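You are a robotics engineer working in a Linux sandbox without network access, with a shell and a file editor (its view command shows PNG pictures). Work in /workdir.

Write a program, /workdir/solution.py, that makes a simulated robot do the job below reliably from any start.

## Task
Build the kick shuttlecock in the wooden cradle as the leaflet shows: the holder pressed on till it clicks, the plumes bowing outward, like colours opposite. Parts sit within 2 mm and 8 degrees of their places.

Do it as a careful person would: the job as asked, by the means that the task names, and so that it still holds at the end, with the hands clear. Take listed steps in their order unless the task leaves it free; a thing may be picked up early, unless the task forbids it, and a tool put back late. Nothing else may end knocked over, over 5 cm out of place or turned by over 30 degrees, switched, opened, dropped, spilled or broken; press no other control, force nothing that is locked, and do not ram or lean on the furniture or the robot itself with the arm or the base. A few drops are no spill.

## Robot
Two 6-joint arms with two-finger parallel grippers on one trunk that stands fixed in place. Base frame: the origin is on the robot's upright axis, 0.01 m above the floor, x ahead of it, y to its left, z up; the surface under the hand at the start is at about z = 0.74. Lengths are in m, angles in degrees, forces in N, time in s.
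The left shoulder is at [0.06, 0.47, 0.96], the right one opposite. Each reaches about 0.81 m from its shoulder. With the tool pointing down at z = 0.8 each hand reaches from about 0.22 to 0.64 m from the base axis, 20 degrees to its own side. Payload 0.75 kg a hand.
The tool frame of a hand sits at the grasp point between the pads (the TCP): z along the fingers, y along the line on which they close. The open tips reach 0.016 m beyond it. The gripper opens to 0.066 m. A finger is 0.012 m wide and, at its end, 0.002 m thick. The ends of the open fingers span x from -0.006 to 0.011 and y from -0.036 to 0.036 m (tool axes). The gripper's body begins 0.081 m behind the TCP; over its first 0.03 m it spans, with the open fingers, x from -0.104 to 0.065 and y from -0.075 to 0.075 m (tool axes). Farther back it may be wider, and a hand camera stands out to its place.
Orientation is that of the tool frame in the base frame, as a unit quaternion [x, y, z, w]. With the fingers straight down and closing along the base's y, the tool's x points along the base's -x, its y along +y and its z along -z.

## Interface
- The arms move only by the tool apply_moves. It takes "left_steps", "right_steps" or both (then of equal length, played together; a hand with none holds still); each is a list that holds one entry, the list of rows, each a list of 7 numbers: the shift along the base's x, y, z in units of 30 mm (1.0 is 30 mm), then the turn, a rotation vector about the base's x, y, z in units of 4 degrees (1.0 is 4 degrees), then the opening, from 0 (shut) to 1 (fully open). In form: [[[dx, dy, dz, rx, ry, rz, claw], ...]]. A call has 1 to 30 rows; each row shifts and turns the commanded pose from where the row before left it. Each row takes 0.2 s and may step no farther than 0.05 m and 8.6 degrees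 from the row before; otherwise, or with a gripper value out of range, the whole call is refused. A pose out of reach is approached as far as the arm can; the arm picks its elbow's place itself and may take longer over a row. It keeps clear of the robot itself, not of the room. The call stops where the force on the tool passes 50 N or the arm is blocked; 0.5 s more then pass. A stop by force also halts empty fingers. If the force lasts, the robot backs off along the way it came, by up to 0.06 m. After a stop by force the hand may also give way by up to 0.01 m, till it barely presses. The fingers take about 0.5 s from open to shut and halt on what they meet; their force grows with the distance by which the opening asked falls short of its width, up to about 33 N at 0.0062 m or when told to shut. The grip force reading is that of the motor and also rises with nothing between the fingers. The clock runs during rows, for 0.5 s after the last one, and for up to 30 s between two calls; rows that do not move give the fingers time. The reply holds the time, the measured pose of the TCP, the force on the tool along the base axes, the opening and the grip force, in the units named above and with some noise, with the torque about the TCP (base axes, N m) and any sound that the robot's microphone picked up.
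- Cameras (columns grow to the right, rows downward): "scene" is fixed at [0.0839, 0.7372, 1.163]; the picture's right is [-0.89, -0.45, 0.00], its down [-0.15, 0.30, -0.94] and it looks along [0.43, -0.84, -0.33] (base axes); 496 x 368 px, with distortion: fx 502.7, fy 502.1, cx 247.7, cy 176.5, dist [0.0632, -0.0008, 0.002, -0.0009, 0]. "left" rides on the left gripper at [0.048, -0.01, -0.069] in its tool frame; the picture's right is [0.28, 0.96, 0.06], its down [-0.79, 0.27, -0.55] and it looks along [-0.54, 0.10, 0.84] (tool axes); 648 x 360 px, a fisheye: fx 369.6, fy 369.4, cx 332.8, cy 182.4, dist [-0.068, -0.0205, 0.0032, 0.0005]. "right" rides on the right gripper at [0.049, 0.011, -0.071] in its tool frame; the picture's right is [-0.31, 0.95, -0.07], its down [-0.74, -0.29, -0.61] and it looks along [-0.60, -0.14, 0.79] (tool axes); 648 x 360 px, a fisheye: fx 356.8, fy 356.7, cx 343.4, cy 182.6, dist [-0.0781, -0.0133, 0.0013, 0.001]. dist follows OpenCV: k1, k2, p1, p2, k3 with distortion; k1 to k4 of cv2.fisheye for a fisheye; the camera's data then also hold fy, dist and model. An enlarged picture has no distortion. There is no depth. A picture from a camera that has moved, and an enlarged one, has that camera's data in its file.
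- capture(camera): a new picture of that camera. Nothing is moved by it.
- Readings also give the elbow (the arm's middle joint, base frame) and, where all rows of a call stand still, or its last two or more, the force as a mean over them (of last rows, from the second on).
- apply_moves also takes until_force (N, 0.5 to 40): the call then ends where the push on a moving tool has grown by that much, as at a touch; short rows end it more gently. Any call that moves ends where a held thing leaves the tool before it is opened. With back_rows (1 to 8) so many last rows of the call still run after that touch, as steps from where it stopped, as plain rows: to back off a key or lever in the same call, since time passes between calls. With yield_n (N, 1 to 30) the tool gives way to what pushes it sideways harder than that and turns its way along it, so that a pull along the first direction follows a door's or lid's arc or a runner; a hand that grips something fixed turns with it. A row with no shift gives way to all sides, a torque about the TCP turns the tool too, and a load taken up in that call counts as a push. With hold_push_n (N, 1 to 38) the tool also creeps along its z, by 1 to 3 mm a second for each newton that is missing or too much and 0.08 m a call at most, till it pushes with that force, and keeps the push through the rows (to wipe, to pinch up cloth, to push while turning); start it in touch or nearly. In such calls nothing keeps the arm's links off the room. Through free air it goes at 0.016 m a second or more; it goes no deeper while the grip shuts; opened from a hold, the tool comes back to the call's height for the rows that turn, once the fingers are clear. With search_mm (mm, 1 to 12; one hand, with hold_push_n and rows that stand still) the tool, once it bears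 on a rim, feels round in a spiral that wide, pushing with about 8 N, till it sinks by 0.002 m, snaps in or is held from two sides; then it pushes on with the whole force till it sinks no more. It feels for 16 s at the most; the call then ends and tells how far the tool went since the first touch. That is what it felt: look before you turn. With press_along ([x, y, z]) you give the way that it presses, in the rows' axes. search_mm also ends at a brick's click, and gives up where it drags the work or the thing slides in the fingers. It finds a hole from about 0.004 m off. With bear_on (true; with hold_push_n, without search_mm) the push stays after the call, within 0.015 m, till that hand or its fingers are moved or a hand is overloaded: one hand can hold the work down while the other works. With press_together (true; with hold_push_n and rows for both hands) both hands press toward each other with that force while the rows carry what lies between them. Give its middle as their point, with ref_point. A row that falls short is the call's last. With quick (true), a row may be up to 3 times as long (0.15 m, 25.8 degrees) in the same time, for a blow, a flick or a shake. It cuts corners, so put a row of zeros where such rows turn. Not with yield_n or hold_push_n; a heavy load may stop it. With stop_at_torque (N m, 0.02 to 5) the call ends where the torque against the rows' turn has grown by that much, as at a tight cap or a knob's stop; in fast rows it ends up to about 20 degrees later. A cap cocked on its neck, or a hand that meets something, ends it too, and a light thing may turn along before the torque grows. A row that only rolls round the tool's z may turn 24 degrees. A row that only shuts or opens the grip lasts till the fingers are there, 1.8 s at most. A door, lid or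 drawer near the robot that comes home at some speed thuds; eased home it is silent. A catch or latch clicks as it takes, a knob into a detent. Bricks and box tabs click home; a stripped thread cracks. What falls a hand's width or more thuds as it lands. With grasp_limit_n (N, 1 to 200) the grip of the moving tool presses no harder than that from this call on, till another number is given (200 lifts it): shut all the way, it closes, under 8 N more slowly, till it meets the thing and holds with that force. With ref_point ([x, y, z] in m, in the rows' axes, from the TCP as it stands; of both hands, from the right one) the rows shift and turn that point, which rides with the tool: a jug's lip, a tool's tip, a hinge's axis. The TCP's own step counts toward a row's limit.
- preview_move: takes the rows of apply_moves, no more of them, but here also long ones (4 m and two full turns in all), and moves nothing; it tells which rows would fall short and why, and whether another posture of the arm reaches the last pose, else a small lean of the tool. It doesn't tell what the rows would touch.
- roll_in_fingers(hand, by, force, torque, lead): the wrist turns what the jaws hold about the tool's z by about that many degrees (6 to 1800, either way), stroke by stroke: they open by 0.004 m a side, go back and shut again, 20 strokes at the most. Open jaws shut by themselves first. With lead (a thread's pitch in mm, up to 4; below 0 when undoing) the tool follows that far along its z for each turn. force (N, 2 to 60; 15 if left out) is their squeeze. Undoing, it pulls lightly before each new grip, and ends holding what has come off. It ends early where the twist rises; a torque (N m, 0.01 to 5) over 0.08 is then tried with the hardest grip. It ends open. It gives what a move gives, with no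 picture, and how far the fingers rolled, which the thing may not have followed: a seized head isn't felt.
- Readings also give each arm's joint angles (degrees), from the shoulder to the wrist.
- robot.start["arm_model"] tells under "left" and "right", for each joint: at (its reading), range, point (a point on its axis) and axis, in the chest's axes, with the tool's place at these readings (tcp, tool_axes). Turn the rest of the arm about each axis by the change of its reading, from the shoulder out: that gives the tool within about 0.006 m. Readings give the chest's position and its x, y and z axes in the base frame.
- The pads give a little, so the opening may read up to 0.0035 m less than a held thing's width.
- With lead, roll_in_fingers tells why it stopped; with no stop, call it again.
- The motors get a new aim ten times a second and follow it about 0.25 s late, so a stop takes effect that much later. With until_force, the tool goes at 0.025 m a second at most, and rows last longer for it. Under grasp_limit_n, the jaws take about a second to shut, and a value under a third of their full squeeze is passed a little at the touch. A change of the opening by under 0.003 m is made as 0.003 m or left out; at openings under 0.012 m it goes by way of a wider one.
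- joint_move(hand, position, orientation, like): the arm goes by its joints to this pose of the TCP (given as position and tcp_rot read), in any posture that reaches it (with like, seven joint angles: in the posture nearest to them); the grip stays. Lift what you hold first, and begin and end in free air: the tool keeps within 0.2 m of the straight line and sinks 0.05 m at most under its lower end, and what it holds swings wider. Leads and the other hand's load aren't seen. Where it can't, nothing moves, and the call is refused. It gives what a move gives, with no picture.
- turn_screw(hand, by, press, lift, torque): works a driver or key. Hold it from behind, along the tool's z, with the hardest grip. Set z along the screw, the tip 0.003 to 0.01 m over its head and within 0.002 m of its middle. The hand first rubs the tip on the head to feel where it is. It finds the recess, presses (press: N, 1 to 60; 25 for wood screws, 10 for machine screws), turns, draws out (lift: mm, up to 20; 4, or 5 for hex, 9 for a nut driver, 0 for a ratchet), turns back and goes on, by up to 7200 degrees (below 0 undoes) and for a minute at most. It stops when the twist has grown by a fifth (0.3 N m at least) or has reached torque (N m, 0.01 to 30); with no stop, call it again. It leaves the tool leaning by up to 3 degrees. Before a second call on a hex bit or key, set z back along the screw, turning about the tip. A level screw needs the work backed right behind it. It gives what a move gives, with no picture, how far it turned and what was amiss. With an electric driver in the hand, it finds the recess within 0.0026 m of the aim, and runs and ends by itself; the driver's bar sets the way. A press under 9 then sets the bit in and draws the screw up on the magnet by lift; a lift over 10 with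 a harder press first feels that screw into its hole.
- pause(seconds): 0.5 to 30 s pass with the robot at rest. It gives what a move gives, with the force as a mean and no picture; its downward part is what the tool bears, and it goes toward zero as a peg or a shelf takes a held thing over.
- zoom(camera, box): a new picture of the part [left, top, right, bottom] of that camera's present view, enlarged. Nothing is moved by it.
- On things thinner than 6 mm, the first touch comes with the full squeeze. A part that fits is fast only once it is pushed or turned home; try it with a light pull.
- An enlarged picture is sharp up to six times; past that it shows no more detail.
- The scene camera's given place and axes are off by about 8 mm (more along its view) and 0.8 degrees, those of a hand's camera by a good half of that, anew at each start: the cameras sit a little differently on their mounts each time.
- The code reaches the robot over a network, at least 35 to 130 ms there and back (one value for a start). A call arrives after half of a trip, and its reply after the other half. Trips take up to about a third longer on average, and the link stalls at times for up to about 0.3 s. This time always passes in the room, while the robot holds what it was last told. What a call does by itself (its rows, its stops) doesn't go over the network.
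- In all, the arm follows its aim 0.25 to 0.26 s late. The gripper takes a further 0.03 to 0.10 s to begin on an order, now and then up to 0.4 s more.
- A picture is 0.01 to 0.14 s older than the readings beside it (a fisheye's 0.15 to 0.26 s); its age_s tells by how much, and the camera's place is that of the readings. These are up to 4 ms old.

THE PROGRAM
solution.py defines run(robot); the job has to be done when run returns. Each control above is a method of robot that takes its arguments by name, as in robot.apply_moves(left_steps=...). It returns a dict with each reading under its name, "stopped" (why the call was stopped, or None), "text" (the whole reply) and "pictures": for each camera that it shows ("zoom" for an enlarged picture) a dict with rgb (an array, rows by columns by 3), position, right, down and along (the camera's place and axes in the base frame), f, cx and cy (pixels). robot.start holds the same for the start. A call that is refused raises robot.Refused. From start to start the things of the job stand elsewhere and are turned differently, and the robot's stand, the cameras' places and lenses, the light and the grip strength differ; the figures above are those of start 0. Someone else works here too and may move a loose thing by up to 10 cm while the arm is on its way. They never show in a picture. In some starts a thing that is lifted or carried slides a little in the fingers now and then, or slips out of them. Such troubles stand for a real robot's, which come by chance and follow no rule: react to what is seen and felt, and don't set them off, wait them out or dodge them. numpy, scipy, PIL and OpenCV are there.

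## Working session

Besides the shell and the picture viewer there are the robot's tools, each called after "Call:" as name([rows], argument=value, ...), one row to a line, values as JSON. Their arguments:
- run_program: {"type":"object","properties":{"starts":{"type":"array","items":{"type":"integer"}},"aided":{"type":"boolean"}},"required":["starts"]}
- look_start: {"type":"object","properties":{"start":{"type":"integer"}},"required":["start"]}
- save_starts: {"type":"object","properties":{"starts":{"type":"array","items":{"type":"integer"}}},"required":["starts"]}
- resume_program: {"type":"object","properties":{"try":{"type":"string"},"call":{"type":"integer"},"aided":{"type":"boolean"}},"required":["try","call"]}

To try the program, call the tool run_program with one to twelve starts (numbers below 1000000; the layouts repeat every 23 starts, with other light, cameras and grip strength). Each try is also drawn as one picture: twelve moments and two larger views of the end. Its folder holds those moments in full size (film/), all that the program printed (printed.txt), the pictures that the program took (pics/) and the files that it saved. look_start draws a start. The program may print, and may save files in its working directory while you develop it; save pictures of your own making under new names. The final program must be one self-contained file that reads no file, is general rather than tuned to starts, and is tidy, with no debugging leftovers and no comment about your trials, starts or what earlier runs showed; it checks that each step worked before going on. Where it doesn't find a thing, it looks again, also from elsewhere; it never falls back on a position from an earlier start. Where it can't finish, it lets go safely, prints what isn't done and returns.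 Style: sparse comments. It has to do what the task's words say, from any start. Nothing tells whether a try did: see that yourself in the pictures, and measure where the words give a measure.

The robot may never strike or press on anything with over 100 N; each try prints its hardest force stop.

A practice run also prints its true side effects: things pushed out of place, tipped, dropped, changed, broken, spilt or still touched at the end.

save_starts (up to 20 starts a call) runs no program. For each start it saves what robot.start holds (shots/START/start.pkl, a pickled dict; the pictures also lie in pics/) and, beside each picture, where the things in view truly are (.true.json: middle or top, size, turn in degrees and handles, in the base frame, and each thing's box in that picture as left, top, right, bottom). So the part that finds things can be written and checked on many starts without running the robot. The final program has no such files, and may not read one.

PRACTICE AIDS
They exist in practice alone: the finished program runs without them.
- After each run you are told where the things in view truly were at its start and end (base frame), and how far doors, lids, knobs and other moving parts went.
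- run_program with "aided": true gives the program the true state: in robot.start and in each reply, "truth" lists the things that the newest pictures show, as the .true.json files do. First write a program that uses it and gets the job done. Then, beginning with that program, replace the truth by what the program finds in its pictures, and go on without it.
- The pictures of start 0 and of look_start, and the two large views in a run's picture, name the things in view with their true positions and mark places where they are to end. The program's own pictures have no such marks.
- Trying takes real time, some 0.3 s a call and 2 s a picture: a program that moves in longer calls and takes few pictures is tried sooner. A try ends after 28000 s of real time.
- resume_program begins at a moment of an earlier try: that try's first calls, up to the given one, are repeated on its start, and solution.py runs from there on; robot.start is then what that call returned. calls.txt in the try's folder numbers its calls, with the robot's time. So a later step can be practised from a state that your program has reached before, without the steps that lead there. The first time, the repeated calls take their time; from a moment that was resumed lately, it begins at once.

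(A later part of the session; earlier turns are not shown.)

```bash
cd /workdir; cat src/a_geom.py src/b_arm.py
```

```text
from functools import cached_property, lru_cache

import cv2
import numpy as np
from scipy import ndimage, sparse
from scipy.sparse.linalg import spsolve
from scipy.spatial import ConvexHull
from scipy.spatial.transform import Rotation

SIDES = ('left', 'right')
UP = np.array([0.0, 0.0, 1.0])
DEG = np.pi / 180
MM = 0.001


class Trouble(Exception):
    """A step that did not work."""


# ---------------------------------------------------------------- geometry

def norm(v):
    return np.linalg.norm(v, axis=-1)


def unit(v):
    v = np.asarray(v, float)
    return v / np.maximum(norm(v), 1e-12)[..., None]


def dot(a, b):
    return np.sum(a * b, axis=-1)


def rot(v):
    v = np.array(v, float)
    return Rotation.from_rotvec(v.reshape(-1, 3)).as_matrix().reshape(v.shape + (3,))


def rotvec(R):
    return Rotation.from_matrix(np.array(R).reshape(-1, 3, 3)).as_rotvec().reshape(R.shape[:-1])


def pose(R=np.eye(3), p=(0, 0, 0)):
    R, p = np.asarray(R, float), np.asarray(p, float)
    T = np.zeros(np.broadcast_shapes(R.shape[:-2], p.shape[:-1]) + (4, 4))
    T[..., :3, :3], T[..., :3, 3], T[..., 3, 3] = R, p, 1
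    return T


def turn(axis, angle):
    return pose(rot(np.multiply.outer(angle, np.eye(3)['xyz'.index(axis)])))


def inv(T):
    return np.linalg.inv(T)


def apply(T, points):
    points = np.asarray(points, float)
    moved = points @ np.swapaxes(T[..., :3, :3], -1, -2)
    return moved + (T[..., :3, 3] if points.ndim == 1 else T[..., None, :3, 3])


def shifted(T, by):
    return pose(T[..., :3, :3], T[..., :3, 3] + by)


def nudged(T, step):
    """T shifted by step[:3] and turned about its own origin by step[3:]."""
    return pose(rot(step[..., 3:]) @ T[..., :3, :3], T[..., :3, 3] + step[..., :3])


def between(A, B):
    """The step for which nudged(A, step) is B."""
    R = B[..., :3, :3] @ np.swapaxes(A[..., :3, :3], -1, -2)
    return np.concatenate([B[..., :3, 3] - A[..., :3, 3], rotvec(R)], axis=-1)


def grid(*axes):
    return [a.ravel() for a in np.meshgrid(*axes, indexing='ij')]


def angle_about(axis, a, b):
    return np.arctan2(dot(np.cross(a, b), axis), dot(a, b) - dot(a, axis) * dot(b, axis))


def wrap(angle, period=2 * np.pi):
    return (angle + period / 2) % period - period / 2


class Chain:
    """Kinematics of one arm: a waist, two pitch joints and a spherical wrist."""
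    USED = [0, 1, 3, 4, 5, 6]

    def __init__(self, start, side, zero_error=np.zeros(6), base_error=np.zeros(6)):
        model = start['arm_model'][side]
        chest = pose(np.transpose(start['chest axes']), start['chest position'])
        base = pose(p=model['point'][0])
        chest = chest @ nudged(base, base_error) @ inv(base)
        self.q0 = np.radians(model['at'])[self.USED] - zero_error
        self.range = np.radians(model['range'])[self.USED]
        self.points = apply(chest, np.array(model['point'])[self.USED])
        self.axes = unit(np.array(model['axis'])[self.USED] @ chest[:3, :3].T)
        tool = chest @ pose(np.transpose(model['tool_axes']), model['tcp'])
        self.tool = pose(rot(rotvec(tool[:3, :3])), tool[:3, 3])
        self.shoulder = self.points[1]

    def frames(self, q):
        R = rot((q - self.q0)[..., None] * self.axes)
        steps = pose(R, self.points - (R @ self.points[:, :, None])[..., 0])
        out = [steps[..., 0, :, :]]
        for i in range(1, 6):
            out.append(out[-1] @ steps[..., i, :, :])
        return out

    def fk(self, q):
        return self.frames(q)[-1] @ self.tool

    def links(self, q):
        """Shoulder, elbow and wrist."""
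        frames = self.frames(q)
        return np.stack([apply(frames[i], self.points[i]) for i in (1, 2, 4)], axis=-2)

    def jacobian(self, q):
        frames = self.frames(q)
        tcp = apply(frames[-1], self.tool[:3, 3])
        axes = np.array([F[:3, :3] @ a for F, a in zip(frames, self.axes)])
        points = np.array([apply(F, p) for F, p in zip(frames, self.points)])
        return np.vstack([np.cross(axes, tcp - points).T, axes.T])

    def ik(self, T, flip=1):
        """Closed form, elbow up; flip is the sign of the wrist's bend. NaN when out of reach."""
        a, P = self.axes, self.points
        move = T @ inv(self.tool)
        reach = apply(move, P[4]) - P[1]
        upper, fore, span = norm(P[2] - P[1]), norm(P[4] - P[2]), norm(reach)
        d = np.zeros(reach.shape[:-1] + (6,))
        bend = (span ** 2 - upper ** 2 - fore ** 2) / (2 * upper * fore)
        d[..., 0] = angle_about(a[0], P[4] - P[1], reach)
        d[..., 2] = np.arccos(np.clip(bend, -1, 1)) - angle_about(a[2], P[2] - P[1], P[4] - P[2])

        def joint(i):
            return rot(d[..., i, None] * a[i])

        def back(R, v):
            return np.einsum('...ji,...j->...i', R, v)

        d[..., 1] = angle_about(a[1], P[2] - P[1] + joint(2) @ (P[4] - P[2]), back(joint(0), reach))
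        rest = np.swapaxes(joint(0) @ joint(1) @ joint(2), -1, -2) @ move[..., :3, :3]
        forward = a[3] * np.sign(a[3] @ (P[4] - P[2]))
        along = rest @ self.tool[:3, 2]
        d[..., 4] = flip * np.arccos(np.clip(along @ forward, -1, 1)) - angle_about(a[4], forward, self.tool[:3, 2])
        d[..., 3] = angle_about(a[3], joint(4) @ self.tool[:3, 2], along)
        d[..., 5] = angle_about(a[5], self.tool[:3, 0], back(joint(3) @ joint(4), rest @ self.tool[:3, 0]))
        return np.where((np.abs(bend) < 1)[..., None], wrap(self.q0 + d), np.nan)

    def refine(self, T, q):
        for _ in range(4):
            J = self.jacobian(q)
            q = q + np.linalg.solve(J.T @ J + 1e-5 * np.eye(6), J.T @ between(self.fk(q), T))
        return q


# ---------------------------------------------------------------- arms and their cameras

OPEN = 0.066
MOVE_NOISE = np.repeat([0.33 * MM, 0.15 * DEG], 3)
# Bend of each joint for each metre that the upper arm and forearm reach out, and for a level hand.
SAG = np.array([(0, 0, 0), (2.5, 2.1, 0.31), (0, 1.45, 0.1), (0, 0, 0.55), (0, 0, 0.42), (0, 0, 0)]) * DEG


class View:
    """An undistorted picture; T is the camera's pose (x right, y down, z along the view)."""

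    def __init__(self, picture, arm, q):
        self.rgb, self.f = picture['rgb'], picture['f']
        self.centre = np.array([picture['cx'], picture['cy']])
        self.size = np.array(self.rgb.shape[1::-1])
        self.shift = np.zeros(2)
        self.side = arm.side
        self.joints = {arm.side: q, arm.other.side: arm.other.q}
        self.gaps = {a.side: a.gap for a in (arm, arm.other)}
        self.locate(arm)

    def locate(self, arm):
        self.tools = {a.side: a.chain.fk(self.joints[a.side]) for a in (arm, arm.other)}
        self.T, self.white = self.tools[arm.side] @ arm.mount, arm.white

    @cached_property
    def image(self):
        return cv2.GaussianBlur(np.float32(self.rgb / self.white), (0, 0), 0.6)

    @cached_property
    def clear(self):
        """1 where the picture shows the room, 0 where a hand is in the way."""
        uv = np.transpose(grid(*(np.arange(3.5, n, 8) for n in self.size)))
        hidden = self.behind_hands(self.T[:3, 3] + self.ray(uv)).reshape(len(np.arange(3.5, self.size[0], 8)), -1).T
        return cv2.resize(cv2.erode(np.float32(~hidden), None), tuple(self.size))

    def project(self, points):
        local = (np.asarray(points) - self.T[:3, 3]) @ self.T[:3, :3]
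        return self.f * local[..., :2] / np.maximum(local[..., 2:], 1e-4) + self.centre + self.shift

    def ray(self, uv):
        xy = (np.asarray(uv) - self.centre) / self.f
        return unit(np.concatenate([xy, np.ones_like(xy[..., :1])], axis=-1)) @ self.T[:3, :3].T

    def behind_hands(self, points):
        hidden = np.zeros(len(points), bool)
        for side, T in self.tools.items():
            crossed = hand_shape(self.gaps[side]).crossed(apply(inv(T), points), apply(inv(T), self.T[:3, 3]), 0.6 * MM)
            hidden |= crossed[:, :FINGER_PIECES if side == self.side else None].any(1)
        return hidden


class Arm:
    """One arm: its calibration, its last readings and the pose it was last told."""

    def __init__(self, robot, side):
        self.robot, self.side, self.other = robot, side, None
        self.nominal = Chain(robot.start, side)
        self.lens = robot.start['pictures'][side]
        self.given_mount = inv(self.nominal.tool) @ self.picture_pose(self.lens)
        self.correct(np.zeros(18))
        self.white = np.full(3, 210.0)
        self.opening = OPEN
        self.read(robot.start)
        self.command = self.nominal.fk(self.q - self.sag(self.q))
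        self.forget_bands()
        self.trace = []  # dev

    def correct(self, error):
        """Sets the errors of the joints' zeros, of the arm's base and of the camera's mount."""
        self.error = error
        self.chain = Chain(self.robot.start, self.side, error[:6], error[6:12])
        self.mount = nudged(self.given_mount, error[12:])

    @staticmethod
    def picture_pose(picture):
        axes = np.transpose([picture['right'], picture['down'], picture['along']])
        return pose(rot(rotvec(axes)), picture['position'])

    def read(self, reply):
        T = pose(Rotation.from_quat(reply[self.side + '_tcp_rot']).as_matrix(), reply[self.side + '_position'])
        q = np.radians(reply[self.side + '_joint angles'])[Chain.USED]
        weight = np.repeat([20.0, 1.0], 3)
        J = self.nominal.jacobian(q) * weight[:, None]
        self.q = q + np.linalg.solve(J.T @ J + np.eye(6), J.T @ (weight * between(self.nominal.fk(q), T)))
        self.gap = reply[self.side + '_finger_gap']
        self.force = np.array(reply[self.side + '_contact_force'])

    @property
    def T(self):
        return self.chain.fk(self.q)

    def sag(self, q):
        """How far the arm's own weight bends each joint."""
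        shoulder, elbow, wrist = self.nominal.links(q)
        levers = SAG @ [elbow - shoulder, wrist - elbow, self.nominal.fk(q)[:3, 2]]
        return dot(np.cross(UP, levers), self.nominal.jacobian(q)[3:].T)

    def slack(self, q):
        """Half of each joint's dead band, which grows with its load."""
        out = norm((self.nominal.links(q)[2] - self.nominal.shoulder)[:2])
        return np.array([0.25, 0.25 + 1.7 * out ** 2, 0.36, 0.12, 0.09, 0.25]) * DEG

    @property
    def aim(self):
        return self.nominal.refine(self.command, self.q)

    @property
    def lead(self):
        """How far each joint's aim is ahead of it."""
        return self.aim + self.sag(self.q) - self.q

    def forget_bands(self):
        slack = self.slack(self.q)
        self.band = np.outer([-1, 1], slack)
        self.doubt = np.kron(np.ones((2, 2)), np.eye(6) * (0.1 * DEG) ** 2) + np.kron(2 * np.eye(2) - 1, np.diag(slack / 5) ** 2)

    def play(self, poses, **options):
        """Sends the commanded pose through these poses, one row each."""
        before, aim, command = self.q, self.aim, self.command
        for first in range(0, len(poses), 30):
            rows = []
            for T in poses[first:first + 30]:
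                step = between(self.command, T)
                step = np.r_[step[:3].round(4), (step[3:] / DEG).round(1) * DEG]
                self.command = nudged(self.command, step)
                rows.append(np.r_[step[:3] / 0.03, step[3:] / (4 * DEG), self.opening / OPEN].tolist())
            reply = self.robot.apply_moves(**{self.side + '_steps': [rows]}, **options)
            self.read(reply)
            if reply['stopped']:
                raise Trouble(f'the {self.side} arm was stopped: {reply["stopped"]}')
        self.learn_bands(self.q - before, self.aim - aim, norm(between(command, self.command)[3:]) > 0.05 * DEG)
        return reply

    def learn_bands(self, moved, told, turned):
        """Kalman step: a joint that has just moved rests at the edge of its dead band."""
        if np.abs(moved).max() > 25 * DEG:
            self.forget_bands()
        noise = inv(self.nominal.jacobian(self.q)) * MOVE_NOISE
        drift = turned * 2 * noise[:, 3:] @ noise[:, 3:].T + np.eye(6) * (0.01 * DEG + 0.005 * norm(moved)) ** 2
        self.doubt = self.doubt + np.kron(np.ones((2, 2)), drift)
        lead, way = self.lead, np.sign(moved) * (np.abs(moved) > 0.09 * DEG) * (moved * told > 0)
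        side, joint = np.nonzero([(way < 0) | (way == 0) & (lead < self.band[0]), (way > 0) | (way == 0) & (lead > self.band[1])])
        k = 6 * side + joint
        spread = self.doubt[np.ix_(k, k)] + noise[joint, :3] @ noise[joint, :3].T + np.eye(len(k)) * (0.04 * DEG) ** 2
        gain = self.doubt[:, k] @ inv(spread)
        self.band = self.band + (gain @ (lead[joint] - self.band[side, joint])).reshape(2, 6)
        self.doubt = self.doubt - gain @ self.doubt[k]

    def follow(self, path, pace=1.0):
        """Goes through these joint positions; pace is the share of the longest row."""
        aims = [self.aim]
        for last, q in zip([self.q, *path], path):
            aims.append(q - self.sag(q) + np.clip((q - last) / DEG, -1, 1) * self.slack(q))
        fine = self.nominal.fk(np.concatenate([np.linspace(a, b, 200) for a, b in zip(aims, aims[1:])]))
        steps = between(fine[:-1], fine[1:])
        length = np.r_[0, np.cumsum(np.maximum(norm(steps[:, :3]) / 0.04, norm(steps[:, 3:]) / (6.5 * DEG)))]
        marks = np.linspace(0, length[-1], int(length[-1] / pace) + 2)[1:-1]
        self.play(list(fine[np.searchsorted(length, marks)]) + [fine[-1]] * 3)

    def glide(self, goal, row=4 * MM, **options):
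        """A straight move in which each joint is told to lead by its dead band."""
        step = between(self.T, goal)
        count = int(max(norm(step[:3]) / row, norm(step[3:]) / (2 * DEG))) + 1
        path = [self.chain.refine(nudged(self.T, step * min(k / count, 1)), self.q) for k in range(count + 2)]
        need = path[-1] - self.q
        lead = np.select([need < -0.1 * DEG, need > 0.1 * DEG], self.band, self.lead)
        return self.play([self.nominal.fk(q - self.sag(q) + lead) for q in path], **options)

    def creep(self, point, miss, within):
        """A small move of a point of the tool: the pure shift with the least expected error."""
        rng = np.random.default_rng(0)
        J = self.chain.jacobian(self.q)
        effect = J[:3] - skew(self.T[:3, :3] @ point) @ J[3:]
        told = inv(self.nominal.jacobian(self.aim))[:, :3]
        luck = rng.multivariate_normal(np.zeros(12), self.doubt, 16, check_valid='ignore').reshape(-1, 2, 6)
        luck += rng.normal(0, MOVE_NOISE[:3], (16, 1, 3)) @ told.T
        room = self.band - self.lead + np.r_[luck, -luck]
        best = np.zeros((1, 3))
        for spread in np.geomspace(norm(miss) + 4 * MM, 0.15 * MM, 5):
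            shifts = np.r_[best, np.resize(best, (600, 3)) + rng.normal(0, spread, (600, 3))].round(4)
            shifts = shifts[norm(shifts) > 0.6 * MM]
            change = (shifts @ told.T)[:, None]
            cost = np.mean(norm(((change - np.clip(change, room[:, 0], room[:, 1])) @ effect.T - miss) / within) ** 2, axis=1)
            best = shifts[np.argsort(cost)[:20]]
        self.play([shifted(self.command, best[0])] * 2)

    def settle(self, goal, point, within, tries=8):
        """Brings a point of the tool to where the goal pose has it; within is the tolerance on each axis."""
        for _ in range(tries):
            miss = apply(goal, point) - apply(self.T, point)
            if norm(miss) > 6 * MM or norm(between(self.T, goal)[3:]) > 2.5 * DEG:
                self.glide(goal)
            elif norm(miss / within) > 1:
                self.creep(point, miss, within)
            else:
                break
            self.trace.append((apply(goal, point) - apply(self.T, point)) / MM)  # dev
        return apply(goal, point) - apply(self.T, point)

    def zoom(self, direction, half_angle):
        """Enlarged picture round a direction given in the camera's axes."""
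        lens = self.lens
        theta = np.arccos(unit(direction)[2])
        radius = theta * (1 + np.polyval(np.r_[lens['dist'][::-1], 0], theta ** 2))
        middle = unit(direction[:2]) * radius * lens['f'] + [lens['cx'], lens['cy']]
        size = lens['rgb'].shape[1::-1]
        half = max(half_angle * lens['f'], 30)
        middle = np.clip(middle, 0, size)
        box = np.r_[np.clip(middle - half, 0, size), np.clip(middle + half, 0, size)]
        picture = self.robot.zoom(camera=self.side, box=[int(round(x)) for x in box])['pictures']['zoom']
        return View(picture, self, self.nominal.refine(self.picture_pose(picture) @ inv(self.given_mount), self.q))

    def look(self, point, radius):
        local = apply(inv(self.T @ self.mount), point)
        return self.zoom(local, np.arctan(radius / norm(local)))


# ---------------------------------------------------------------- self-calibration

def skew(v):
    return np.cross(np.eye(3), v[..., None, :])


def nearest_point(origins, rays):
    across = np.eye(3) - rays[:, :, None] * rays[:, None, :]
    return np.linalg.solve(across.sum(0) + 1e-9 * np.eye(3), np.einsum('nij,nj->i', across, origins))


def feature_tracks(views):
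    """Lists of (view number, pixel) that show one and the same point of the room."""
    sift, matcher = cv2.SIFT_create(1500, contrastThreshold=0.02), cv2.BFMatcher()
    greys = [cv2.cvtColor(v.rgb, cv2.COLOR_RGB2GRAY) for v in views]
    features = []
    for view, grey in zip(views, greys):
        brightest = np.percentile([g for v, g in zip(views, greys) if v.side == view.side], 80, axis=0)
        room = cv2.erode(np.uint8(brightest > 0.55 * np.median(brightest)), np.ones((15, 15)))
        keys, codes = sift.detectAndCompute(grey, room)
        keep = [i for i, k in enumerate(keys) if k.size < 12]
        codes = codes[keep]
        features.append((np.array([keys[i].pt for i in keep]) - 0.25, np.sqrt(codes / codes.sum(1, keepdims=True))))
    parent = {}

    def root(node):
        while parent.setdefault(node, node) != node:
            node = parent[node]
        return node

    for i, (uv_i, codes_i) in enumerate(features):
        for j, (uv_j, codes_j) in enumerate(features[:i]):
            pairs = np.array([(a.queryIdx, a.trainIdx) for a, b in matcher.knnMatch(codes_i, codes_j, k=2)
                              if a.distance < 0.75 * b.distance])
            if len(pairs) < 16:
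                continue
            a = (uv_i[pairs[:, 0]] - views[i].centre) / views[i].f
            b = (uv_j[pairs[:, 1]] - views[j].centre) / views[j].f
            _, good = cv2.findEssentialMat(a, b, np.eye(3), cv2.RANSAC, 0.999, 1 / views[i].f)
            if good is not None and good.sum() >= 14:
                for m, n in pairs[good.ravel() > 0]:
                    parent[root((i, m))] = root((j, n))
    tracks = {}
    for node in list(parent):
        tracks.setdefault(root(node), []).append((node[0], features[node[0]][0][node[1]]))
    return [t for t in tracks.values() if len({i for i, _ in t}) == len(t) >= 3]


def camera_poses(arms, views):
    """Where the arms' models put the views, and how that changes with the arms' errors."""
    model, slope = np.zeros((len(views), 4, 4)), np.zeros((len(views), 6, 2, 18))
    for k, arm in enumerate(arms):
        own = [i for i, v in enumerate(views) if v.side == arm.side]
        q, error = np.array([views[i].joints[arm.side] for i in own]), arm.error
        model[own] = arm.chain.fk(q) @ arm.mount
        for j, step in enumerate(1e-6 * np.eye(18)):
            arm.correct(error + step)
            slope[own, :, k, j] = between(model[own], arm.chain.fk(q) @ arm.mount) / 1e-6
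        arm.correct(error)
    return model, slope.reshape(-1, 36)


def calibrate(arms, views):
    """Bundle adjustment for the arms' errors; gives the points of the room that it used."""
    points, seen = [], []
    for track in feature_tracks(views):
        origins = np.array([views[i].T[:3, 3] for i, _ in track])
        rays = np.array([views[i].ray(uv) for i, uv in track])
        point = nearest_point(origins, rays)
        if dot(unit(point - origins), rays).min() > np.cos(0.12) and 0.1 < norm(point - origins).min() < 1.2:
            seen += [(i, len(points), *((uv - views[i].centre) / views[i].f)) for i, uv in track]
            points.append(point)
    if len(points) < 60:
        raise Trouble('too few features in the pictures to calibrate the arms')
    points, seen = np.array(points), np.array(seen)
    cam, pt, xy = seen[:, 0].astype(int), seen[:, 1].astype(int), seen[:, 2:]
    gain = np.array([v.f for v in views])[cam] / 0.3
    poses, n = np.array([v.T for v in views]), len(views)
    tie = np.tile(np.repeat([1 / (0.35 * MM), 1 / (0.045 * DEG)], 3), n)
    prior = np.tile(1 / np.repeat([0.8 * DEG, 2.5 * DEG, 3 * MM, 0.25 * DEG, 4 * MM, 0.4 * DEG], 3), 2)
    for step in range(30):
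        R, offset = poses[cam, :3, :3], points[pt] - poses[cam, :3, 3]
        local = np.einsum('nji,nj->ni', R, offset)
        miss = (local[:, :2] / local[:, 2:] - xy) * gain[:, None]
        weight = 1 / np.hypot(1, norm(miss) / max(1.5, 60 * 0.75 ** step))
        P = np.concatenate([np.tile(np.eye(2), (len(cam), 1, 1)), -(local[:, :2] / local[:, 2:])[..., None]], axis=2)
        P = P @ np.swapaxes(R, 1, 2) * (gain * weight / local[:, 2])[:, None, None]
        columns = np.c_[36 + 6 * cam[:, None] + np.arange(6), 36 + 6 * n + 3 * pt[:, None] + np.arange(3)]
        J = sparse.csr_matrix((np.concatenate([-P, P @ skew(offset), P], axis=2).ravel(),
                               (np.repeat(np.arange(2 * len(cam)), 9), np.repeat(columns, 2, axis=0).ravel())))
        model, slope = camera_poses(arms, views)
        K = np.diag(np.r_[prior, tie])
        K[36:, :36] = -tie[:, None] * slope
        off = np.r_[prior * np.ravel([arm.error for arm in arms]), tie * between(model, poses).ravel()]
        H = J.T @ J + sparse.block_diag([K.T @ K, sparse.identity(points.size) * 10])
        change = -spsolve(H.tocsc(), J.T @ (miss * weight[:, None]).ravel() + np.r_[K.T @ off, np.zeros(points.size)])
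        for arm, part in zip(arms, change[:36].reshape(2, 18)):
            arm.correct(arm.error + part)
        poses = nudged(poses, change[36:36 + 6 * n].reshape(n, 6))
        points = points + change[36 + 6 * n:].reshape(-1, 3)
    for arm in arms:
        own = [v for v in views if v.side == arm.side]
        pixels = np.concatenate([cv2.blur(v.rgb, (4, 4))[::4, ::4].reshape(-1, 3) for v in own]).astype(float)
        paleness = pixels[:, :2].mean(1) + pixels.min(1)
        arm.white = np.median(pixels[paleness >= np.percentile(paleness, 96)], axis=0)
        for view in own:
            view.locate(arm)
        log(arm.side, arm.error / np.repeat([DEG, DEG, MM, DEG, MM, DEG], 3), arm.white)  # dev
    log('calib', len(points), np.median(norm(miss)), off[36:].reshape(-1, 6).std(0))  # dev
    for view, T in zip(views, poses):
        view.T = T
    if np.median(norm(miss)) > 2:
        raise Trouble('the calibration of the arms does not fit the pictures')
    return points[np.bincount(pt, norm(miss) < 2) >= 3]
```

```bash
cd /workdir; cat src/c_shape.py src/d_fit.py
```

```text
# ---------------------------------------------------------------- shapes (sizes in mm)

class Shape:
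    """Convex pieces, each (colour, corners), and the rims of holes, each (colour, corners, face's z)."""

    def __init__(self, pieces, holes=(), spacing=1.0):
        edges, planes = [], []
        for number, (colour, corners) in enumerate(pieces):
            hull = ConvexHull(corners)
            planes.append(hull.equations[np.unique(hull.equations.round(4), axis=0, return_index=True)[1]])
            for face, k in zip(*np.nonzero(hull.neighbors > np.arange(hull.nsimplex)[:, None])):
                n, m = hull.equations[[face, hull.neighbors[face, k]], :3]
                if n @ m < 0.9999:
                    edges.append((*hull.points[np.delete(hull.simplices[face], k)], n, m, n + m, colour, number))
        for colour, rim, z in holes:
            for a, b in zip(rim, np.roll(rim, 1, axis=0)):
                edges.append((a, b, z * UP, z * UP, rim.mean(0) - (a + b) / 2, colour, -1))
        a, b, n, m, out, colour, owner = map(np.array, zip(*edges))
        count = np.ceil(norm(b - a) / spacing).astype(int)
        i = np.repeat(np.arange(len(a)), count)
        share = np.concatenate([(np.arange(c) + 0.5) / c for c in count])
        self.points = (a[i] + share[:, None] * (b - a)[i]) * MM
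        self.steps = ((b - a) / count[:, None])[i] * MM
        self.normals, self.out, self.colour, self.owner = np.array([n[i], m[i]]), unit(out[i]), colour[i], owner[i]
        self.planes = np.concatenate(planes) * [1, 1, 1, MM]
        self.paint = np.array([colour for colour, _ in pieces])
        self.first = np.cumsum([0] + [len(p) for p in planes[:-1]])
        self.middle = (self.points.min(0) + self.points.max(0)) / 2
        self.radius = norm(self.points - self.middle).max()

    def heights(self, points):
        return points @ self.planes[:, :3].T + self.planes[:, 3]

    def gaps(self, points):
        """For each point and piece, about how far outside it lies."""
        return np.maximum.reduceat(self.heights(points), self.first, axis=-1)

    def crossed(self, points, eye, grow):
        """For each point and piece, whether the line to the eye runs through the piece."""
        start = self.heights(points) - grow
        rise = self.heights(eye) - grow - start
        at = -start / np.where(np.abs(rise) < 1e-12, 1e-12, rise)
        enter = np.maximum.reduceat(np.where(rise <= -1e-12, at, 0), self.first, axis=-1)
        leave = np.minimum.reduceat(np.where(rise <= -1e-12, 1, at), self.first, axis=-1)
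        return np.maximum(enter, 0) < np.minimum(leave, 1)


def circle(r, z, x=0, y=0, sides=40):
    angle = (np.arange(sides) + 0.5) * 2 * np.pi / sides
    return np.c_[x + r * np.cos(angle), y + r * np.sin(angle), np.full(sides, z)]


def square(width, z, x=0, y=0):
    return circle(width / np.sqrt(2), z, x, y, 4)


def lathe(*profile):
    return np.concatenate([circle(r, z) for r, z in profile])


def box(xs, ys, zs):
    return np.transpose(grid(xs, ys, zs)).astype(float)


def spine(z):
    """How far the plume bows out along its x at this height."""
    return np.interp(z, [20, 30, 40, 50, 58, 70, 85, 100, 114.6, 126.2], [0, 0.25, 1.2, 2.7, 4.4, 8.5, 14.6, 22.4, 31.8, 43])


def plume_shape(colour):
    shaft = [circle(1.78 - 0.0135 * z, z, spine(z), 0, 12) for z in (20, 30, 40, 50, 58, 70, 85)]
    vane = [[(spine(z) + x, y, z) for x, y in ((-0.3, 0), (0.3, 0), (0, -half), (0, half))]
            for z, half in ((57.5, 1.8), (70, 7.6), (85, 13), (100, 13), (114.6, 12.5), (126.2, 6.8))]
    return Shape([('white', np.r_[square(2.4, 0), square(4.2, 2), square(4.2, 20)])]
                 + [('white', np.r_[a, b]) for a, b in zip(shaft, shaft[1:])]
                 + [(colour, np.r_[a, b]) for a, b in zip(vane, vane[1:])])


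def disc_shape(colour, radius, height):
    return Shape([(colour, lathe((radius, 0), (radius, height)))],
                 [(colour, circle(4, height), 1), (colour, circle(4, 0), -1)])


def finger_corners(gap):
    levels = [(15.2, (-1.5, 8.6), (-0.15, 1.35)), (-27.5, (-17.6, 17), (4.35, 21.5)),
              (-42, (-24, 29), (5.8, 25)), (-52, (-27, 27), (6.8, 26)), (-79, (-19, 19), (7, 26))]
    return [box(xs, np.add(ys, gap / 2), [z]) for z, xs, ys in levels]


@lru_cache(64)
def hand_shape(gap):
    levels = finger_corners(gap / MM)
    fingers = [np.r_[a, b] * [1, side, 1] for side in (1, -1) for a, b in zip(levels, levels[1:])]
    body = [box((-25, 25), (-76, 76), (-101, -77)), box((-42, 32), (-32, 32), (-200, -101)),
            box((20, 65), (-26, 26), (-93, -74)),
            np.r_[box([-42], (-22, 22), (-134, -86)), box([-104], (-22, 22), (-136, -96)), box([-118], (-22, 22), [-123])]]
    return Shape([('black', corners) for corners in fingers + body], spacing=8)


FINGER_PIECES = 8
SOCKETS = turn('z', np.arange(4) * np.pi / 2) @ pose(p=(5.85, 0, 26))
FOOT = Shape([('black', lathe((19, 0), (19, 8), (18, 9))), ('black', lathe((3.5, 9), (3.5, 24.5), (2.5, 25.5)))])
HOLDER = Shape([('blue', lathe((12, 0), (12, 26)))],
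               [('blue', apply(T, square(4.9, 0)), 1) for T in SOCKETS] + [('blue', circle(3.8, 0), -1)])
CRADLE = Shape([('wood', np.r_[square(90, 0), square(90, 11), square(88, 12)]), ('steel', lathe((26, 12), (26, 15)))]
               + [('steel', np.r_[circle(6.1, 12, x, y, 16), circle(4.5, 15.5, x, y, 16)]) for x, y, _ in square(72, 0)],
               [('steel', circle(19.7, 15), 1)])


# ---------------------------------------------------------------- fitting shapes to pictures

# Ranges of hue, saturation and value, with the leaflet's paper as white.
COLOURS = {
    'pink': ((320, 345), (0.38, 2), (0.3, 9)),
    'green': ((100, 146), (0.33, 2), (0.2, 9)),
    'red': ((351, 369), (0.55, 2), (0.3, 9)),
    'yellow': ((44, 58), (0.57, 2), (0.45, 9)),
    'blue': ((214, 236), (0.48, 2), (0.12, 9)),
    'black': (None, (-1, 0.3), (-1, 0.36)),
    'white': (None, (-1, 0.17), (0.5, 9)),
    'steel': (None, (-1, 0.19), (0.45, 9)),
    'wood': ((28, 46), (0.28, 0.7), (0.2, 9)),
}


def likeness(colour, rgb):
    h, s, v = np.moveaxis(cv2.cvtColor(np.float32(rgb), cv2.COLOR_RGB2HSV), -1, 0)
    hue, saturation, value = COLOURS[colour]

    def within(x, limits, soft):
        return np.clip(1 + np.minimum(x - limits[0], limits[1] - x) / soft, 0, 1)

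    like = within(s, saturation, 0.13) * within(v, value, 0.1)
    if hue:
        middle = (hue[0] + hue[1]) / 2
        like *= within(middle + wrap(h - middle, 360), hue, 4 + (hue[1] - hue[0]) / 5)
    return like


class Body:
    """A shape at a pose T, given in the base frame or, while it is held, in that hand's tool frame."""

    def __init__(self, shape, T=None, scale=1.0, hand=None):
        self.shape, self.T, self.scale, self.hand, self.match = shape, T, scale, hand, 0.0

    def pose_in(self, view):
        return view.tools[self.hand] @ self.T if self.hand else self.T

    def local(self, view, points):
        return apply(inv(self.pose_in(view)), points) / self.scale

    def shows(self, colour, point):
        gaps = self.shape.gaps(apply(inv(self.T), point) / self.scale)
        return np.any((gaps < 4 * MM) & (self.shape.paint == colour))


class Outline:
    """The edges of a body that one view shows, with the picture's likeliest edges near each."""

    def __init__(self, body, view, others, reach):
        self.body, self.view = body, view
        shape, T, eye = body.shape, body.pose_in(view), view.T[:3, 3]
        own_eye = body.local(view, eye)
        facing = dot(shape.normals, unit(own_eye - shape.points))
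        rim = (facing[0] * facing[1] < 0) | ((shape.owner < 0) & (facing[0] > 0.15))
        crease = (facing.min(0) > 0.1) & (dot(*shape.normals) < 0.5)
        i = np.flatnonzero(rim | crease)
        world = apply(T, body.scale * shape.points[i])
        uv = view.project(world)
        seen = np.all((uv > 4) & (uv < view.size - 5), axis=1)
        i, world = i[seen], world[seen]
        lifted = shape.points[i] + (shape.owner[i] < 0)[:, None] * shape.normals[0, i] * 0.1 * MM
        hidden = shape.crossed(lifted, own_eye, 0.03 * MM) & (shape.owner[i, None] != np.arange(len(shape.first)))
        hidden = hidden.any(1) | view.behind_hands(world)
        for other in others:
            if other is not body:
                hidden |= other.shape.crossed(other.local(view, world), other.local(view, eye), -0.1 * MM).any(1)
        self.i, world = i[~hidden], world[~hidden]
        self.rim = rim[self.i]
        if not len(world):
            return
        self.uv = view.project(world)
        along = view.project(world + shape.steps[self.i] @ T[:3, :3].T) - self.uv
        outward = view.project(world + MM * shape.out[self.i] @ T[:3, :3].T) - self.uv
        self.normal = unit(along[:, ::-1] * [1, -1])
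        self.normal *= np.where(dot(self.normal, outward) < 0, -1, 1)[:, None]
        self.weight = np.minimum(norm(along) / 4, 1) * np.where(self.rim, 1, 0.5)
        self.distance = norm(world - eye).mean()
        self.zoom = view.f / self.distance
        self.find_edges(max(reach * self.zoom, 3))

    def find_edges(self, span):
        step = max(span / 20, 1)
        n = int(span / step) + 4
        line = np.float32(self.uv[:, None] + (step * np.arange(-n, n + 1))[:, None] * self.normal[:, None])
        rgb = cv2.remap(self.view.image, line, None, cv2.INTER_LINEAR, borderMode=cv2.BORDER_REPLICATE)
        colours, like = self.body.shape.colour[self.i], np.zeros(rgb.shape[:2])
        for colour in set(colours):
            like[colours == colour] = likeness(colour, rgb[colours == colour])

        def at(array, shift):
            return array[:, 3 + shift:2 * n - 2 + shift]

        before, here, after = (norm(at(rgb, k + 1) - at(rgb, k - 1)) for k in (-1, 0, 1))
        contrast = norm(at(rgb, 2) - at(rgb, -2)) / (0.1 + norm(at(rgb, 0)))
        inside, outside = np.maximum(at(like, -1), at(like, -2)), np.minimum(at(like, 2), at(like, 3))
        score = inside * (1 - 0.6 * outside) * np.clip((contrast - 0.03) / 0.2, 0, 1)
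        score *= (here >= before) & (here > after)
        place = step * (np.arange(3 - n, n - 2) + (after - before) / np.maximum(2 * (2 * here - before - after), 1e-6))
        best = np.argsort(-score, axis=1)[:, :4]
        self.score = np.take_along_axis(score, best, 1)
        self.place = np.take_along_axis(place, best, 1) * (self.score > 0)

    def pull(self, width):
        """Per edge point: where it is, how far off the picture's edge lies in pixels, and the trust in that."""
        world = apply(self.body.pose_in(self.view), self.body.scale * self.body.shape.points[self.i])
        miss = self.place - dot(self.view.project(world) - self.uv, self.normal)[:, None]
        trust = self.score * np.exp(-0.5 * miss ** 2 / ((width * self.zoom) ** 2 + 0.8 ** 2))
        total = trust.sum(1)
        return world, dot(trust, miss) / (total + 1e-9), total / (total + 0.1) * self.weight


def fit(doubts, views, reach, others=(), wobble=0.4 * MM):
    """Moves bodies onto their edges in the views and notes for each the share of its outline that matches.

    doubts gives for each body the spread of its shift, turn and scale; each view may be off by wobble.
    """
    bodies = list(doubts)
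    first = [(b.T, b.scale) for b in bodies]
    for view in views:
        view.shift = np.zeros(2)
    n = 7 * len(bodies)
    while True:
        outlines = [Outline(b, v, {*bodies, *others}, reach) for b in bodies for v in views]
        outlines = [o for o in outlines if len(o.i) > 3]
        zooms = {o.view: o.zoom for o in outlines}
        spread = np.r_[np.ravel([doubts[b] for b in bodies]), np.repeat([wobble * zooms.get(v, 1) for v in views], 2)]
        for width in reach * np.geomspace(0.6, 0.15, 7):
            off = [np.r_[between(T, b.T), b.scale - scale] for b, (T, scale) in zip(bodies, first)]
            H, g = np.diag(spread ** -2), -np.concatenate(off + [v.shift for v in views]) / spread ** 2
            for o in outlines:
                world, miss, trust = o.pull(width)
                T, camera = o.body.pose_in(o.view), o.view.T
                local = apply(inv(camera), world)
                slope = np.c_[o.normal, -dot(o.normal, local[:, :2]) / local[:, 2]] * o.view.f / local[:, 2:]
                carrier = T[:3, :3] @ o.body.T[:3, :3].T
                slope, lever = slope @ camera[:3, :3].T @ carrier, (world - T[:3, 3]) @ carrier
                J = np.c_[slope, np.cross(lever, slope), dot(slope, lever) / o.body.scale, o.normal]
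                k = np.r_[7 * bodies.index(o.body) + np.arange(7), n + 2 * views.index(o.view) + np.arange(2)]
                trust = trust / ((width * o.zoom) ** 2 + 0.8 ** 2)
                H[np.ix_(k, k)] += J.T @ (J * trust[:, None])
                g[k] += J.T @ (trust * miss)
            change = np.linalg.solve(H, g)
            for body, step in zip(bodies, change[:n].reshape(-1, 7)):
                body.T, body.scale = nudged(body.T, step[:6]), body.scale + step[6]
            for view, step in zip(views, change[n:].reshape(-1, 2)):
                view.shift = view.shift + step
        if reach < 0.9 * MM:
            break
        reach = max(reach / 2, 0.8 * MM)
    fit.outlines, fit.cov = outlines, inv(H)  # dev
    for body in bodies:
        body.match = match([o for o in outlines if o.body is body])


def match(outlines):
    """The matching share of some outlines, as a geometric mean over their colours."""
    if not outlines:
        return 0.0
    colour = np.concatenate([o.body.shape.colour[o.i] for o in outlines])
    trust = np.concatenate([o.pull(0.2 * MM)[2] * o.rim for o in outlines])
    weight = np.concatenate([o.weight * o.rim for o in outlines])
    good, length = np.transpose([(trust[colour == c].sum(), weight[colour == c].sum()) for c in set(colour)])
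    return float(np.exp(np.average(np.log((good + 0.1) / (length + 5)), weights=np.clip(length, 1, 60))))
```

```bash
cd /workdir; cat src/e_find.py src/f_room.py src/dev.py exp/servo.py exp/survey.py cu.py t12.py
```

```text
# ---------------------------------------------------------------- finding the parts

LOOSE = np.r_[[10 * MM] * 3, [20 * DEG] * 3, 1e-5]
LEVEL = np.r_[[10 * MM] * 3, 0.3 * DEG, 0.3 * DEG, 20 * DEG, 1e-5]
ANY_SIZE = np.r_[np.zeros(6), 0.05]


def sample(image, uv):
    flat = np.float32(uv).reshape(-1, 2)
    rows = np.resize(flat, (len(flat) // 4096 + 1, min(len(flat), 4096), 2))
    return cv2.remap(image, rows, None, cv2.INTER_LINEAR).ravel()[:len(flat)].reshape(uv.shape[:-1])


@lru_cache(120)
def colour_map(view, colour, blur):
    if blur:
        return cv2.GaussianBlur(colour_map(view, colour, 0), (0, 0), blur * view.f) * view.clear
    like = likeness(colour, view.image)
    if colour == 'white':
        pale = view.image.min(-1)
        ridge = cv2.morphologyEx(pale, cv2.MORPH_TOPHAT, np.ones((int(0.02 * view.f) * 2 + 1,) * 2))
        like *= np.clip(5 * ridge / (pale + 0.01) - 0.4, 0, 1)
    return like


def evidence(views, colour, points, blur=0.002):
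    """How much the views agree that these points of the room have this colour."""
    total = count = 0
    for view in views:
        uv = view.project(points)
        total, count = total + sample(colour_map(view, colour, blur), uv), count + sample(view.clear, uv)
    return total / np.maximum(count + 0.3, 2.5)


def showing(views, point, most=8):
    good = [v for v in views if sample(v.clear, v.project([point]))[0] > 0.5]
    return sorted(good, key=lambda v: norm(v.T[:3, 3] - point))[:most]


class Part(Body):
    """A body that can be looked for by a ring of its colour; mark is that ring's middle."""

    def __init__(self, name, shape, colour, mark, radii=(0, 0)):
        super().__init__(shape)
        self.name, self.colour, self.mark, self.radii = name, colour, np.array(mark) * MM, np.array(radii) * MM

    def marked_at(self, R, place):
        return pose(R, place - R @ self.mark * self.scale)

    def patterns(self, x, y):
        r, (inner, outer) = np.hypot(x, y), self.radii * self.scale
        yield (r >= inner) & (r <= outer), (r < inner - 4 * MM) | (abs(r - outer - 8 * MM) < 4 * MM)

    def spots(self, views, low, high):
        """The places in a box whose colours look most like this part's."""
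        cell = np.array([2.5, 2.5, 4]) * MM
        points = np.stack(np.meshgrid(*map(np.arange, low, high, cell), indexing='ij'), axis=-1)
        colour = np.stack([evidence(views, self.colour, layer) for layer in np.moveaxis(points, 2, 0)], axis=-1)
        score = np.max([cv2.filter2D(colour, -1, on / on.sum() - off / off.sum())
                        for on, off in self.patterns(*np.mgrid[-16:17, -16:17] * cell[0])], axis=0)
        peaks = (score == ndimage.maximum_filter(score, (7, 7, 5))) & (score > 0.12)
        return points[peaks][np.argsort(-score[peaks] * self.promise(views, points[peaks]))]

    def promise(self, views, places):
        return 1

    def guesses(self, views, place, fallen):
        turns = np.array([(0, 0, spin) for spin in (0, 30, 60)] + [(0, 180, 0)] * fallen
                         + [(yaw, tilt, 0) for yaw in range(0, 360, 40) for tilt in (40, 90, 135)] * fallen)
        return self.marked_at(Rotation.from_euler('ZYZ', turns, degrees=True).as_matrix(), place)

    def search(self, views, low, high, others=(), count=1, fallen=False, doubt=0):
        """Bodies like this one in a box, each with its match to the views, the best first."""
        found, tried = [], 0
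        for place in self.spots(views, low, high):
            sure, near = [b for b in found if b.match > 0.65], showing(views, place)
            if len(sure) >= count or tried == 10:
                break
            if len(near) < 2 or any(b.shows(self.colour, place) for b in sure + list(others)):
                continue
            tried += 1
            for T in self.guesses(near, place, fallen):
                body = Body(self.shape, T, self.scale)
                fit({body: (LEVEL if abs(T[2, 2]) > 0.999 else LOOSE) + doubt}, near, 5 * MM, others)
                rivals = [b for b in found if b.shows(self.colour, apply(body.T, self.mark * body.scale))]
                if all(b.match < body.match for b in rivals):
                    found = [b for b in found if b not in rivals] + [body]
        return sorted(found, key=lambda b: -b.match)


class Plume(Part):
    def __init__(self, vane):
        super().__init__(vane + ' plume', plume_shape(vane), 'white', (0, 0, 25))
        self.vane = vane

    def patterns(self, x, y):
        for angle in np.arange(0, 180, 10) * DEG:
            along, across = abs(x * np.cos(angle) + y * np.sin(angle)), abs(y * np.cos(angle) - x * np.sin(angle))
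            yield (along < 22 * MM) & (across < 1.3 * MM), (along < 22 * MM) & (abs(across - 6 * MM) < 2 * MM)

    def promise(self, views, places):
        """How much of the vane's colour lies at the right distance from each place."""
        round_it = np.concatenate([circle(r, z, sides=120) for r in (65, 80) for z in range(-16, 21, 4)]) * MM
        return np.clip([evidence(views, self.vane, place + round_it).max() for place in places], 0.02, 0.4)

    def guesses(self, views, place, fallen):
        """The pose that puts shaft and vane on their colours, by a random search."""
        rng = np.random.default_rng(0)
        shaft = np.array([(spine(z), 0, z) for z in (2, 8, 15, 25, 35, 45, 54, 62)]) * MM * self.scale
        vane = np.array([(spine(z), y, z) for z, w in ((72, 4), (88, 9), (108, 9), (120, 4)) for y in (-w, w)])
        vane = vane * MM * self.scale
        R = Rotation.from_euler('ZYZ', rng.uniform((0, 50, 0), (360, 120, 360), (20000, 3)), degrees=True).as_matrix()
        places = place + rng.normal(0, MM, (20000, 3)) + R[:, :, 2] * rng.normal(0, 8 * MM, (20000, 1))
        for blur in np.repeat([0.008, 0.005, 0.002], 3):
            T = self.marked_at(R, places)
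            score = np.sqrt(evidence(views, 'white', apply(T, shaft), blur)).mean(1) ** 3
            score *= 0.02 + np.sqrt(evidence(views, self.vane, apply(T, vane), blur)).mean(1)
            best = np.repeat(np.argsort(-score)[:100], 20)
            R = R[best] @ rot(rng.normal(0, [5 * blur, 5 * blur, 50 * blur], (2000, 3)))
            places = places[best] + rng.normal(0, 0.15 * blur, (2000, 3)) + R[:, :, 2] * rng.normal(0, 2 * MM, (2000, 1))
        return T[best[:1]]


# ---------------------------------------------------------------- the room

CELL = 1.5 * MM
AREA = np.array([(0.2, -0.5), (0.76, 0.5)])


def mismatch(views, images, z):
    """For each cell of the work area, how much the views disagree if it is at this height."""
    size = tuple(np.ceil((AREA[1] - AREA[0]) / CELL).astype(int))
    total, squares, count = np.zeros(size + (9,), np.float32), np.zeros(size, np.float32), np.zeros(size, np.float32)
    for view, image in zip(views, images):
        lens = np.array([[view.f, 0, view.centre[0]], [0, view.f, view.centre[1]], [0, 0, 1]])
        plane = np.c_[[0, CELL, 0], [CELL, 0, 0], np.r_[AREA[0], z] - view.T[:3, 3]]
        flat = cv2.warpPerspective(image, lens @ view.T[:3, :3].T @ plane, size[::-1], flags=cv2.INTER_LINEAR | cv2.WARP_INVERSE_MAP)
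        seen = cv2.erode(np.uint8(flat[..., 3] > 0.99), None)
        x, y, w, h = cv2.boundingRect(seen)
        if min(w, h) > 2:
            part = np.s_[y:y + h, x:x + w]
            colour = np.ascontiguousarray(flat[part][..., :3])
            slope = np.dstack([cv2.Sobel(colour, -1, 1, 0), cv2.Sobel(colour, -1, 0, 1)])
            slope /= np.sqrt(np.einsum('ijk,ijk->ij', slope, slope) + 0.05)[..., None]
            looks = np.dstack([slope, cv2.transform(colour, 4 * np.eye(3) - 1.1)]) * seen[part][..., None]
            total[part] += looks
            squares[part] += np.einsum('ijk,ijk->ij', looks, looks)
            count[part] += seen[part]
    common = np.einsum('ijk,ijk->ij', total, total) / np.maximum(count, 1)
    return np.where(count < 3, np.nan, np.sqrt(np.abs(squares - common) / np.maximum(count - 1, 1)))


def height_map(views, table):
    """Heights over the table, by a plane sweep with semi-global smoothing."""
    images = []
    for view in views:
        rays = view.ray(np.transpose(np.indices(view.size)))
        near = view.clear * (-rays[..., 2] > (view.T[2, 3] - table) / 0.6)
        images.append(np.dstack([np.log(view.image + 0.05), near]))
    heights = np.arange(0, 90, 2.5) * MM
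    cost = np.array([mismatch(views, images, table + h) for h in heights])
    cost = np.where(np.isnan(cost), np.nan_to_num(cost[0]), cost)
    cost[0] -= BIAS
    total = np.zeros_like(cost)
    for axis in (1, 2):
        for way in (1, -1):
            run = np.zeros_like(cost.take(0, axis))
            for line, out in zip(np.moveaxis(cost, axis, 0)[::way], np.moveaxis(total, axis, 0)[::way]):
                run = run - run.min(0)
                run = line + np.minimum(np.minimum(run, P2), ndimage.minimum_filter1d(run, 3, axis=0) + P1)
                out += run
    return ndimage.median_filter(heights[total.argmin(0)], 3)


import pickle, time, io
np.set_printoptions(suppress=True, linewidth=220, precision=2)
_T0 = time.time()
LOGFILE = 'log.txt'
def log(*a):
    if LOGFILE is None:
        print(*a); return
    with open(LOGFILE, 'a') as f:
        print(f'[{time.time()-_T0:.0f}]', *[round(float(x), 3) if isinstance(x, float) else x for x in a], file=f)
def pack(v):
    d = {k: x for k, x in v.__dict__.items() if not k.startswith('_') and k not in ('image', 'clear')}
    d['rgb'] = cv2.imencode('.png', v.rgb)[1]
    return d
def unpack(d):
    v = View.__new__(View); v.__dict__.update(d); v.rgb = cv2.imdecode(d['rgb'], 1)
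    return v

def overlay(view, outlines, crop=None, size=480):
    os_ = [o for o in outlines if o.view is view]
    P = [(view.project(w), t / o.weight.clip(1e-9)) for o in os_ for w, m, t in [o.pull(0.2 * MM)]]
    lo, span = np.zeros(2), float(view.size.max())
    if crop and P:
        a = np.concatenate([p for p, _ in P]); span = np.ptp(a, axis=0).max() * crop + 8; lo = (a.min(0) + a.max(0)) / 2 - span / 2
    k = size / span
    im = cv2.warpAffine(view.rgb, np.array([[k, 0, -lo[0] * k], [0, k, -lo[1] * k]]), (size, size), flags=cv2.INTER_CUBIC)
    im = np.uint8(255 * (im / 255) ** 0.8)
    for p, t in P:
        for q, w in zip((p - lo) * k, t):
            cv2.circle(im, tuple(int(x) for x in (q * 16).clip(-1e6, 1e6)), 14, (0, 255, 255) if w > .5 else (255, 0, 0), -1, cv2.LINE_AA, 4)
    return im
def run(robot):
    import os
    n=int(os.getcwd().split('start')[-1]);L=pickle.load(open(f'/workdir/sv/c{n}.pkl','rb'))
    arms=[Arm(robot,s) for s in SIDES];arms[0].other,arms[1].other=arms[1],arms[0]
    for a in arms: a.correct(L['err'][a.side])
    D=[];rng=np.random.default_rng(0);P=np.array([3.5,0,12])*MM
    for a,qs in zip(arms,([[45,50,45,0,55,0],[30,10,95,20,70,40]],[[45,38,65,-30,45,90],[30,45,60,70,60,-20]])):
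      a.other.follow([np.radians([0,-10,90,0,90,0])])
      for q in qs:
        a.follow([np.radians(q)]);log(a.T[:3,3],a.T[:3,2],a.band.mean(0)/DEG);T0=a.T
        for k in range(4):
            up=nudged(T0,np.r_[rng.normal(0,5*MM,2),.03,rng.normal(0,DEG,3)]);a.glide(up);D.append(('up',[between(a.T,up)[:3]/MM]))
            g=shifted(T0,np.r_[rng.normal(0,3*MM,2),0])
            for lab,d in (('in',(0,0,0)),('fix',np.r_[rng.normal(0,1,2),-2]),('fix',np.r_[rng.normal(0,.6,2),0]),('dn',(0,0,-3)),('dn',(0,0,-4))):
                g=shifted(g,np.array(d)*MM);a.trace=[];a.settle(g,P,np.array([.45,.45,1])*MM);D.append((lab,a.trace))
                log(lab,' '.join(f'{norm(t[:2]):.1f}/{t[2]:.1f}' for t in a.trace),'ang',norm(between(a.T,g)[3:]/DEG).round(1))
        log('band',np.diff(a.band,axis=0)[0]/2/DEG,a.slack(a.q)/DEG)
    pickle.dump(D,open('D.pkl','wb'))
SURVEY=[[15,-5,110,-10,70,-70],[15,5,110,-35,35,-50],[15,40,40,30,115,-25],[15,25,75,-10,110,-10],[60,45,40,-40,80,-10],[50,0,115,40,40,-5],[20,15,90,20,90,10],[15,5,100,10,100,20],[15,5,105,35,45,25],[60,15,80,-15,100,30],[35,35,50,10,60,105],[70,30,60,-40,95,145]]
PARK=np.radians([0,-10,90,0,90,0])
def survey(robot,arms):
    views=[]
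    for side,other in (('right','left'),('left','right')):
        a=arms[side];arms[other].follow([PARK])
        for q in SURVEY:
            a.follow([np.radians(q)]);views.append(a.zoom(np.array([0,-.1,1]),0.6))
    return views
def run(robot):
    arms={s:Arm(robot,s) for s in SIDES}
    views=survey(robot,arms)
    raw=[pack(v) for v in views]
    st={k:v for k,v in robot.start.items()}
    try: pts=calibrate(arms,views)
    except Trouble as e: print(e);pts=None
    pickle.dump(dict(views=[pack(v) for v in views],pts=pts,err={s:arms[s].error for s in SIDES},start=st),open('log.pkl','wb'))
exec(open('lib.py').read())
class R: pass
def mkarms(start):
    r=R();r.start=start;arms=[Arm(r,s) for s in SIDES];arms[0].other,arms[1].other=arms[1],arms[0];return arms
def load(n):
    L=pickle.load(open(f'sv/c{n}.pkl','rb'));arms=mkarms(L['start'])
    for a in arms: a.correct(L['err'][a.side]);a.white=L['white'][a.side]
    return L,arms,[unpack(d) for d in L['views']]
def upgrade(v,arms):
    v.shift=np.zeros(2);v.joints={s:np.radians([0,-10,90,0,90,0]) for s in SIDES};v.joints[v.side]=v.reading;v.gaps={s:OPEN for s in SIDES};v.locate(arms[SIDES.index(v.side)])
def close0():
    S,arms,_=load(0)
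    C=[unpack(d) for d in pickle.load(open('runs/012_start0/log.pkl','rb'))['close']]
    for v in C: upgrade(v,arms)
    for i in range(15,45):
        v=C[i];v.joints['right']=C[i//3*3+2].reading;v.gaps['right']=v.toolgap;v.locate(arms[SIDES.index(v.side)])
    return arms,C,S
exec(open('cu.py').read())
P=[Part('cradle',CRADLE,'steel',(0,0,15),(20,26)),Part('rubber foot',FOOT,'black',(0,0,7),(0,17)),Part('feather holder',HOLDER,'blue',(0,0,14),(0,11)),
Part('red disc',disc_shape('red',18,3),'red',(0,0,3),(4,17)),Part('yellow disc',disc_shape('yellow',18,3),'yellow',(0,0,3),(4,17)),Part('steel washer',disc_shape('steel',14,2),'steel',(0,0,2),(4,13)),Plume('pink'),Plume('green')]
for n in sys.argv[1:]:
    L,arms,V=load(n);tr=L['start'].get('truth',[]);t=time.time();o=[];others=[]
    for p in P:
        c={'s':3,'p':2,'g':2}.get(p.name[0],1)
        F=p.search(V,(.2,-.5,.738),(.75,.45,.8),others,c,doubt=ANY_SIZE);others+=F[:c]
        ok=lambda T:any(norm(apply(T,p.shape.middle)-x['centre'])<.014 for x in tr if x['name']==p.name)
        o.append(p.name[:3]+' '+' '.join(f'{b.match*100:.0f}'+'*'*ok(b.T)+f'({b.scale*1000:.0f})'*(k<1) for k,b in enumerate(F[:c+1])))
    print(n,f'{time.time()-t:.0f}s',[round(x['size'][1]/.24*1000) for x in tr if x['name']=='peg board'],'|'.join(o),flush=True)
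```

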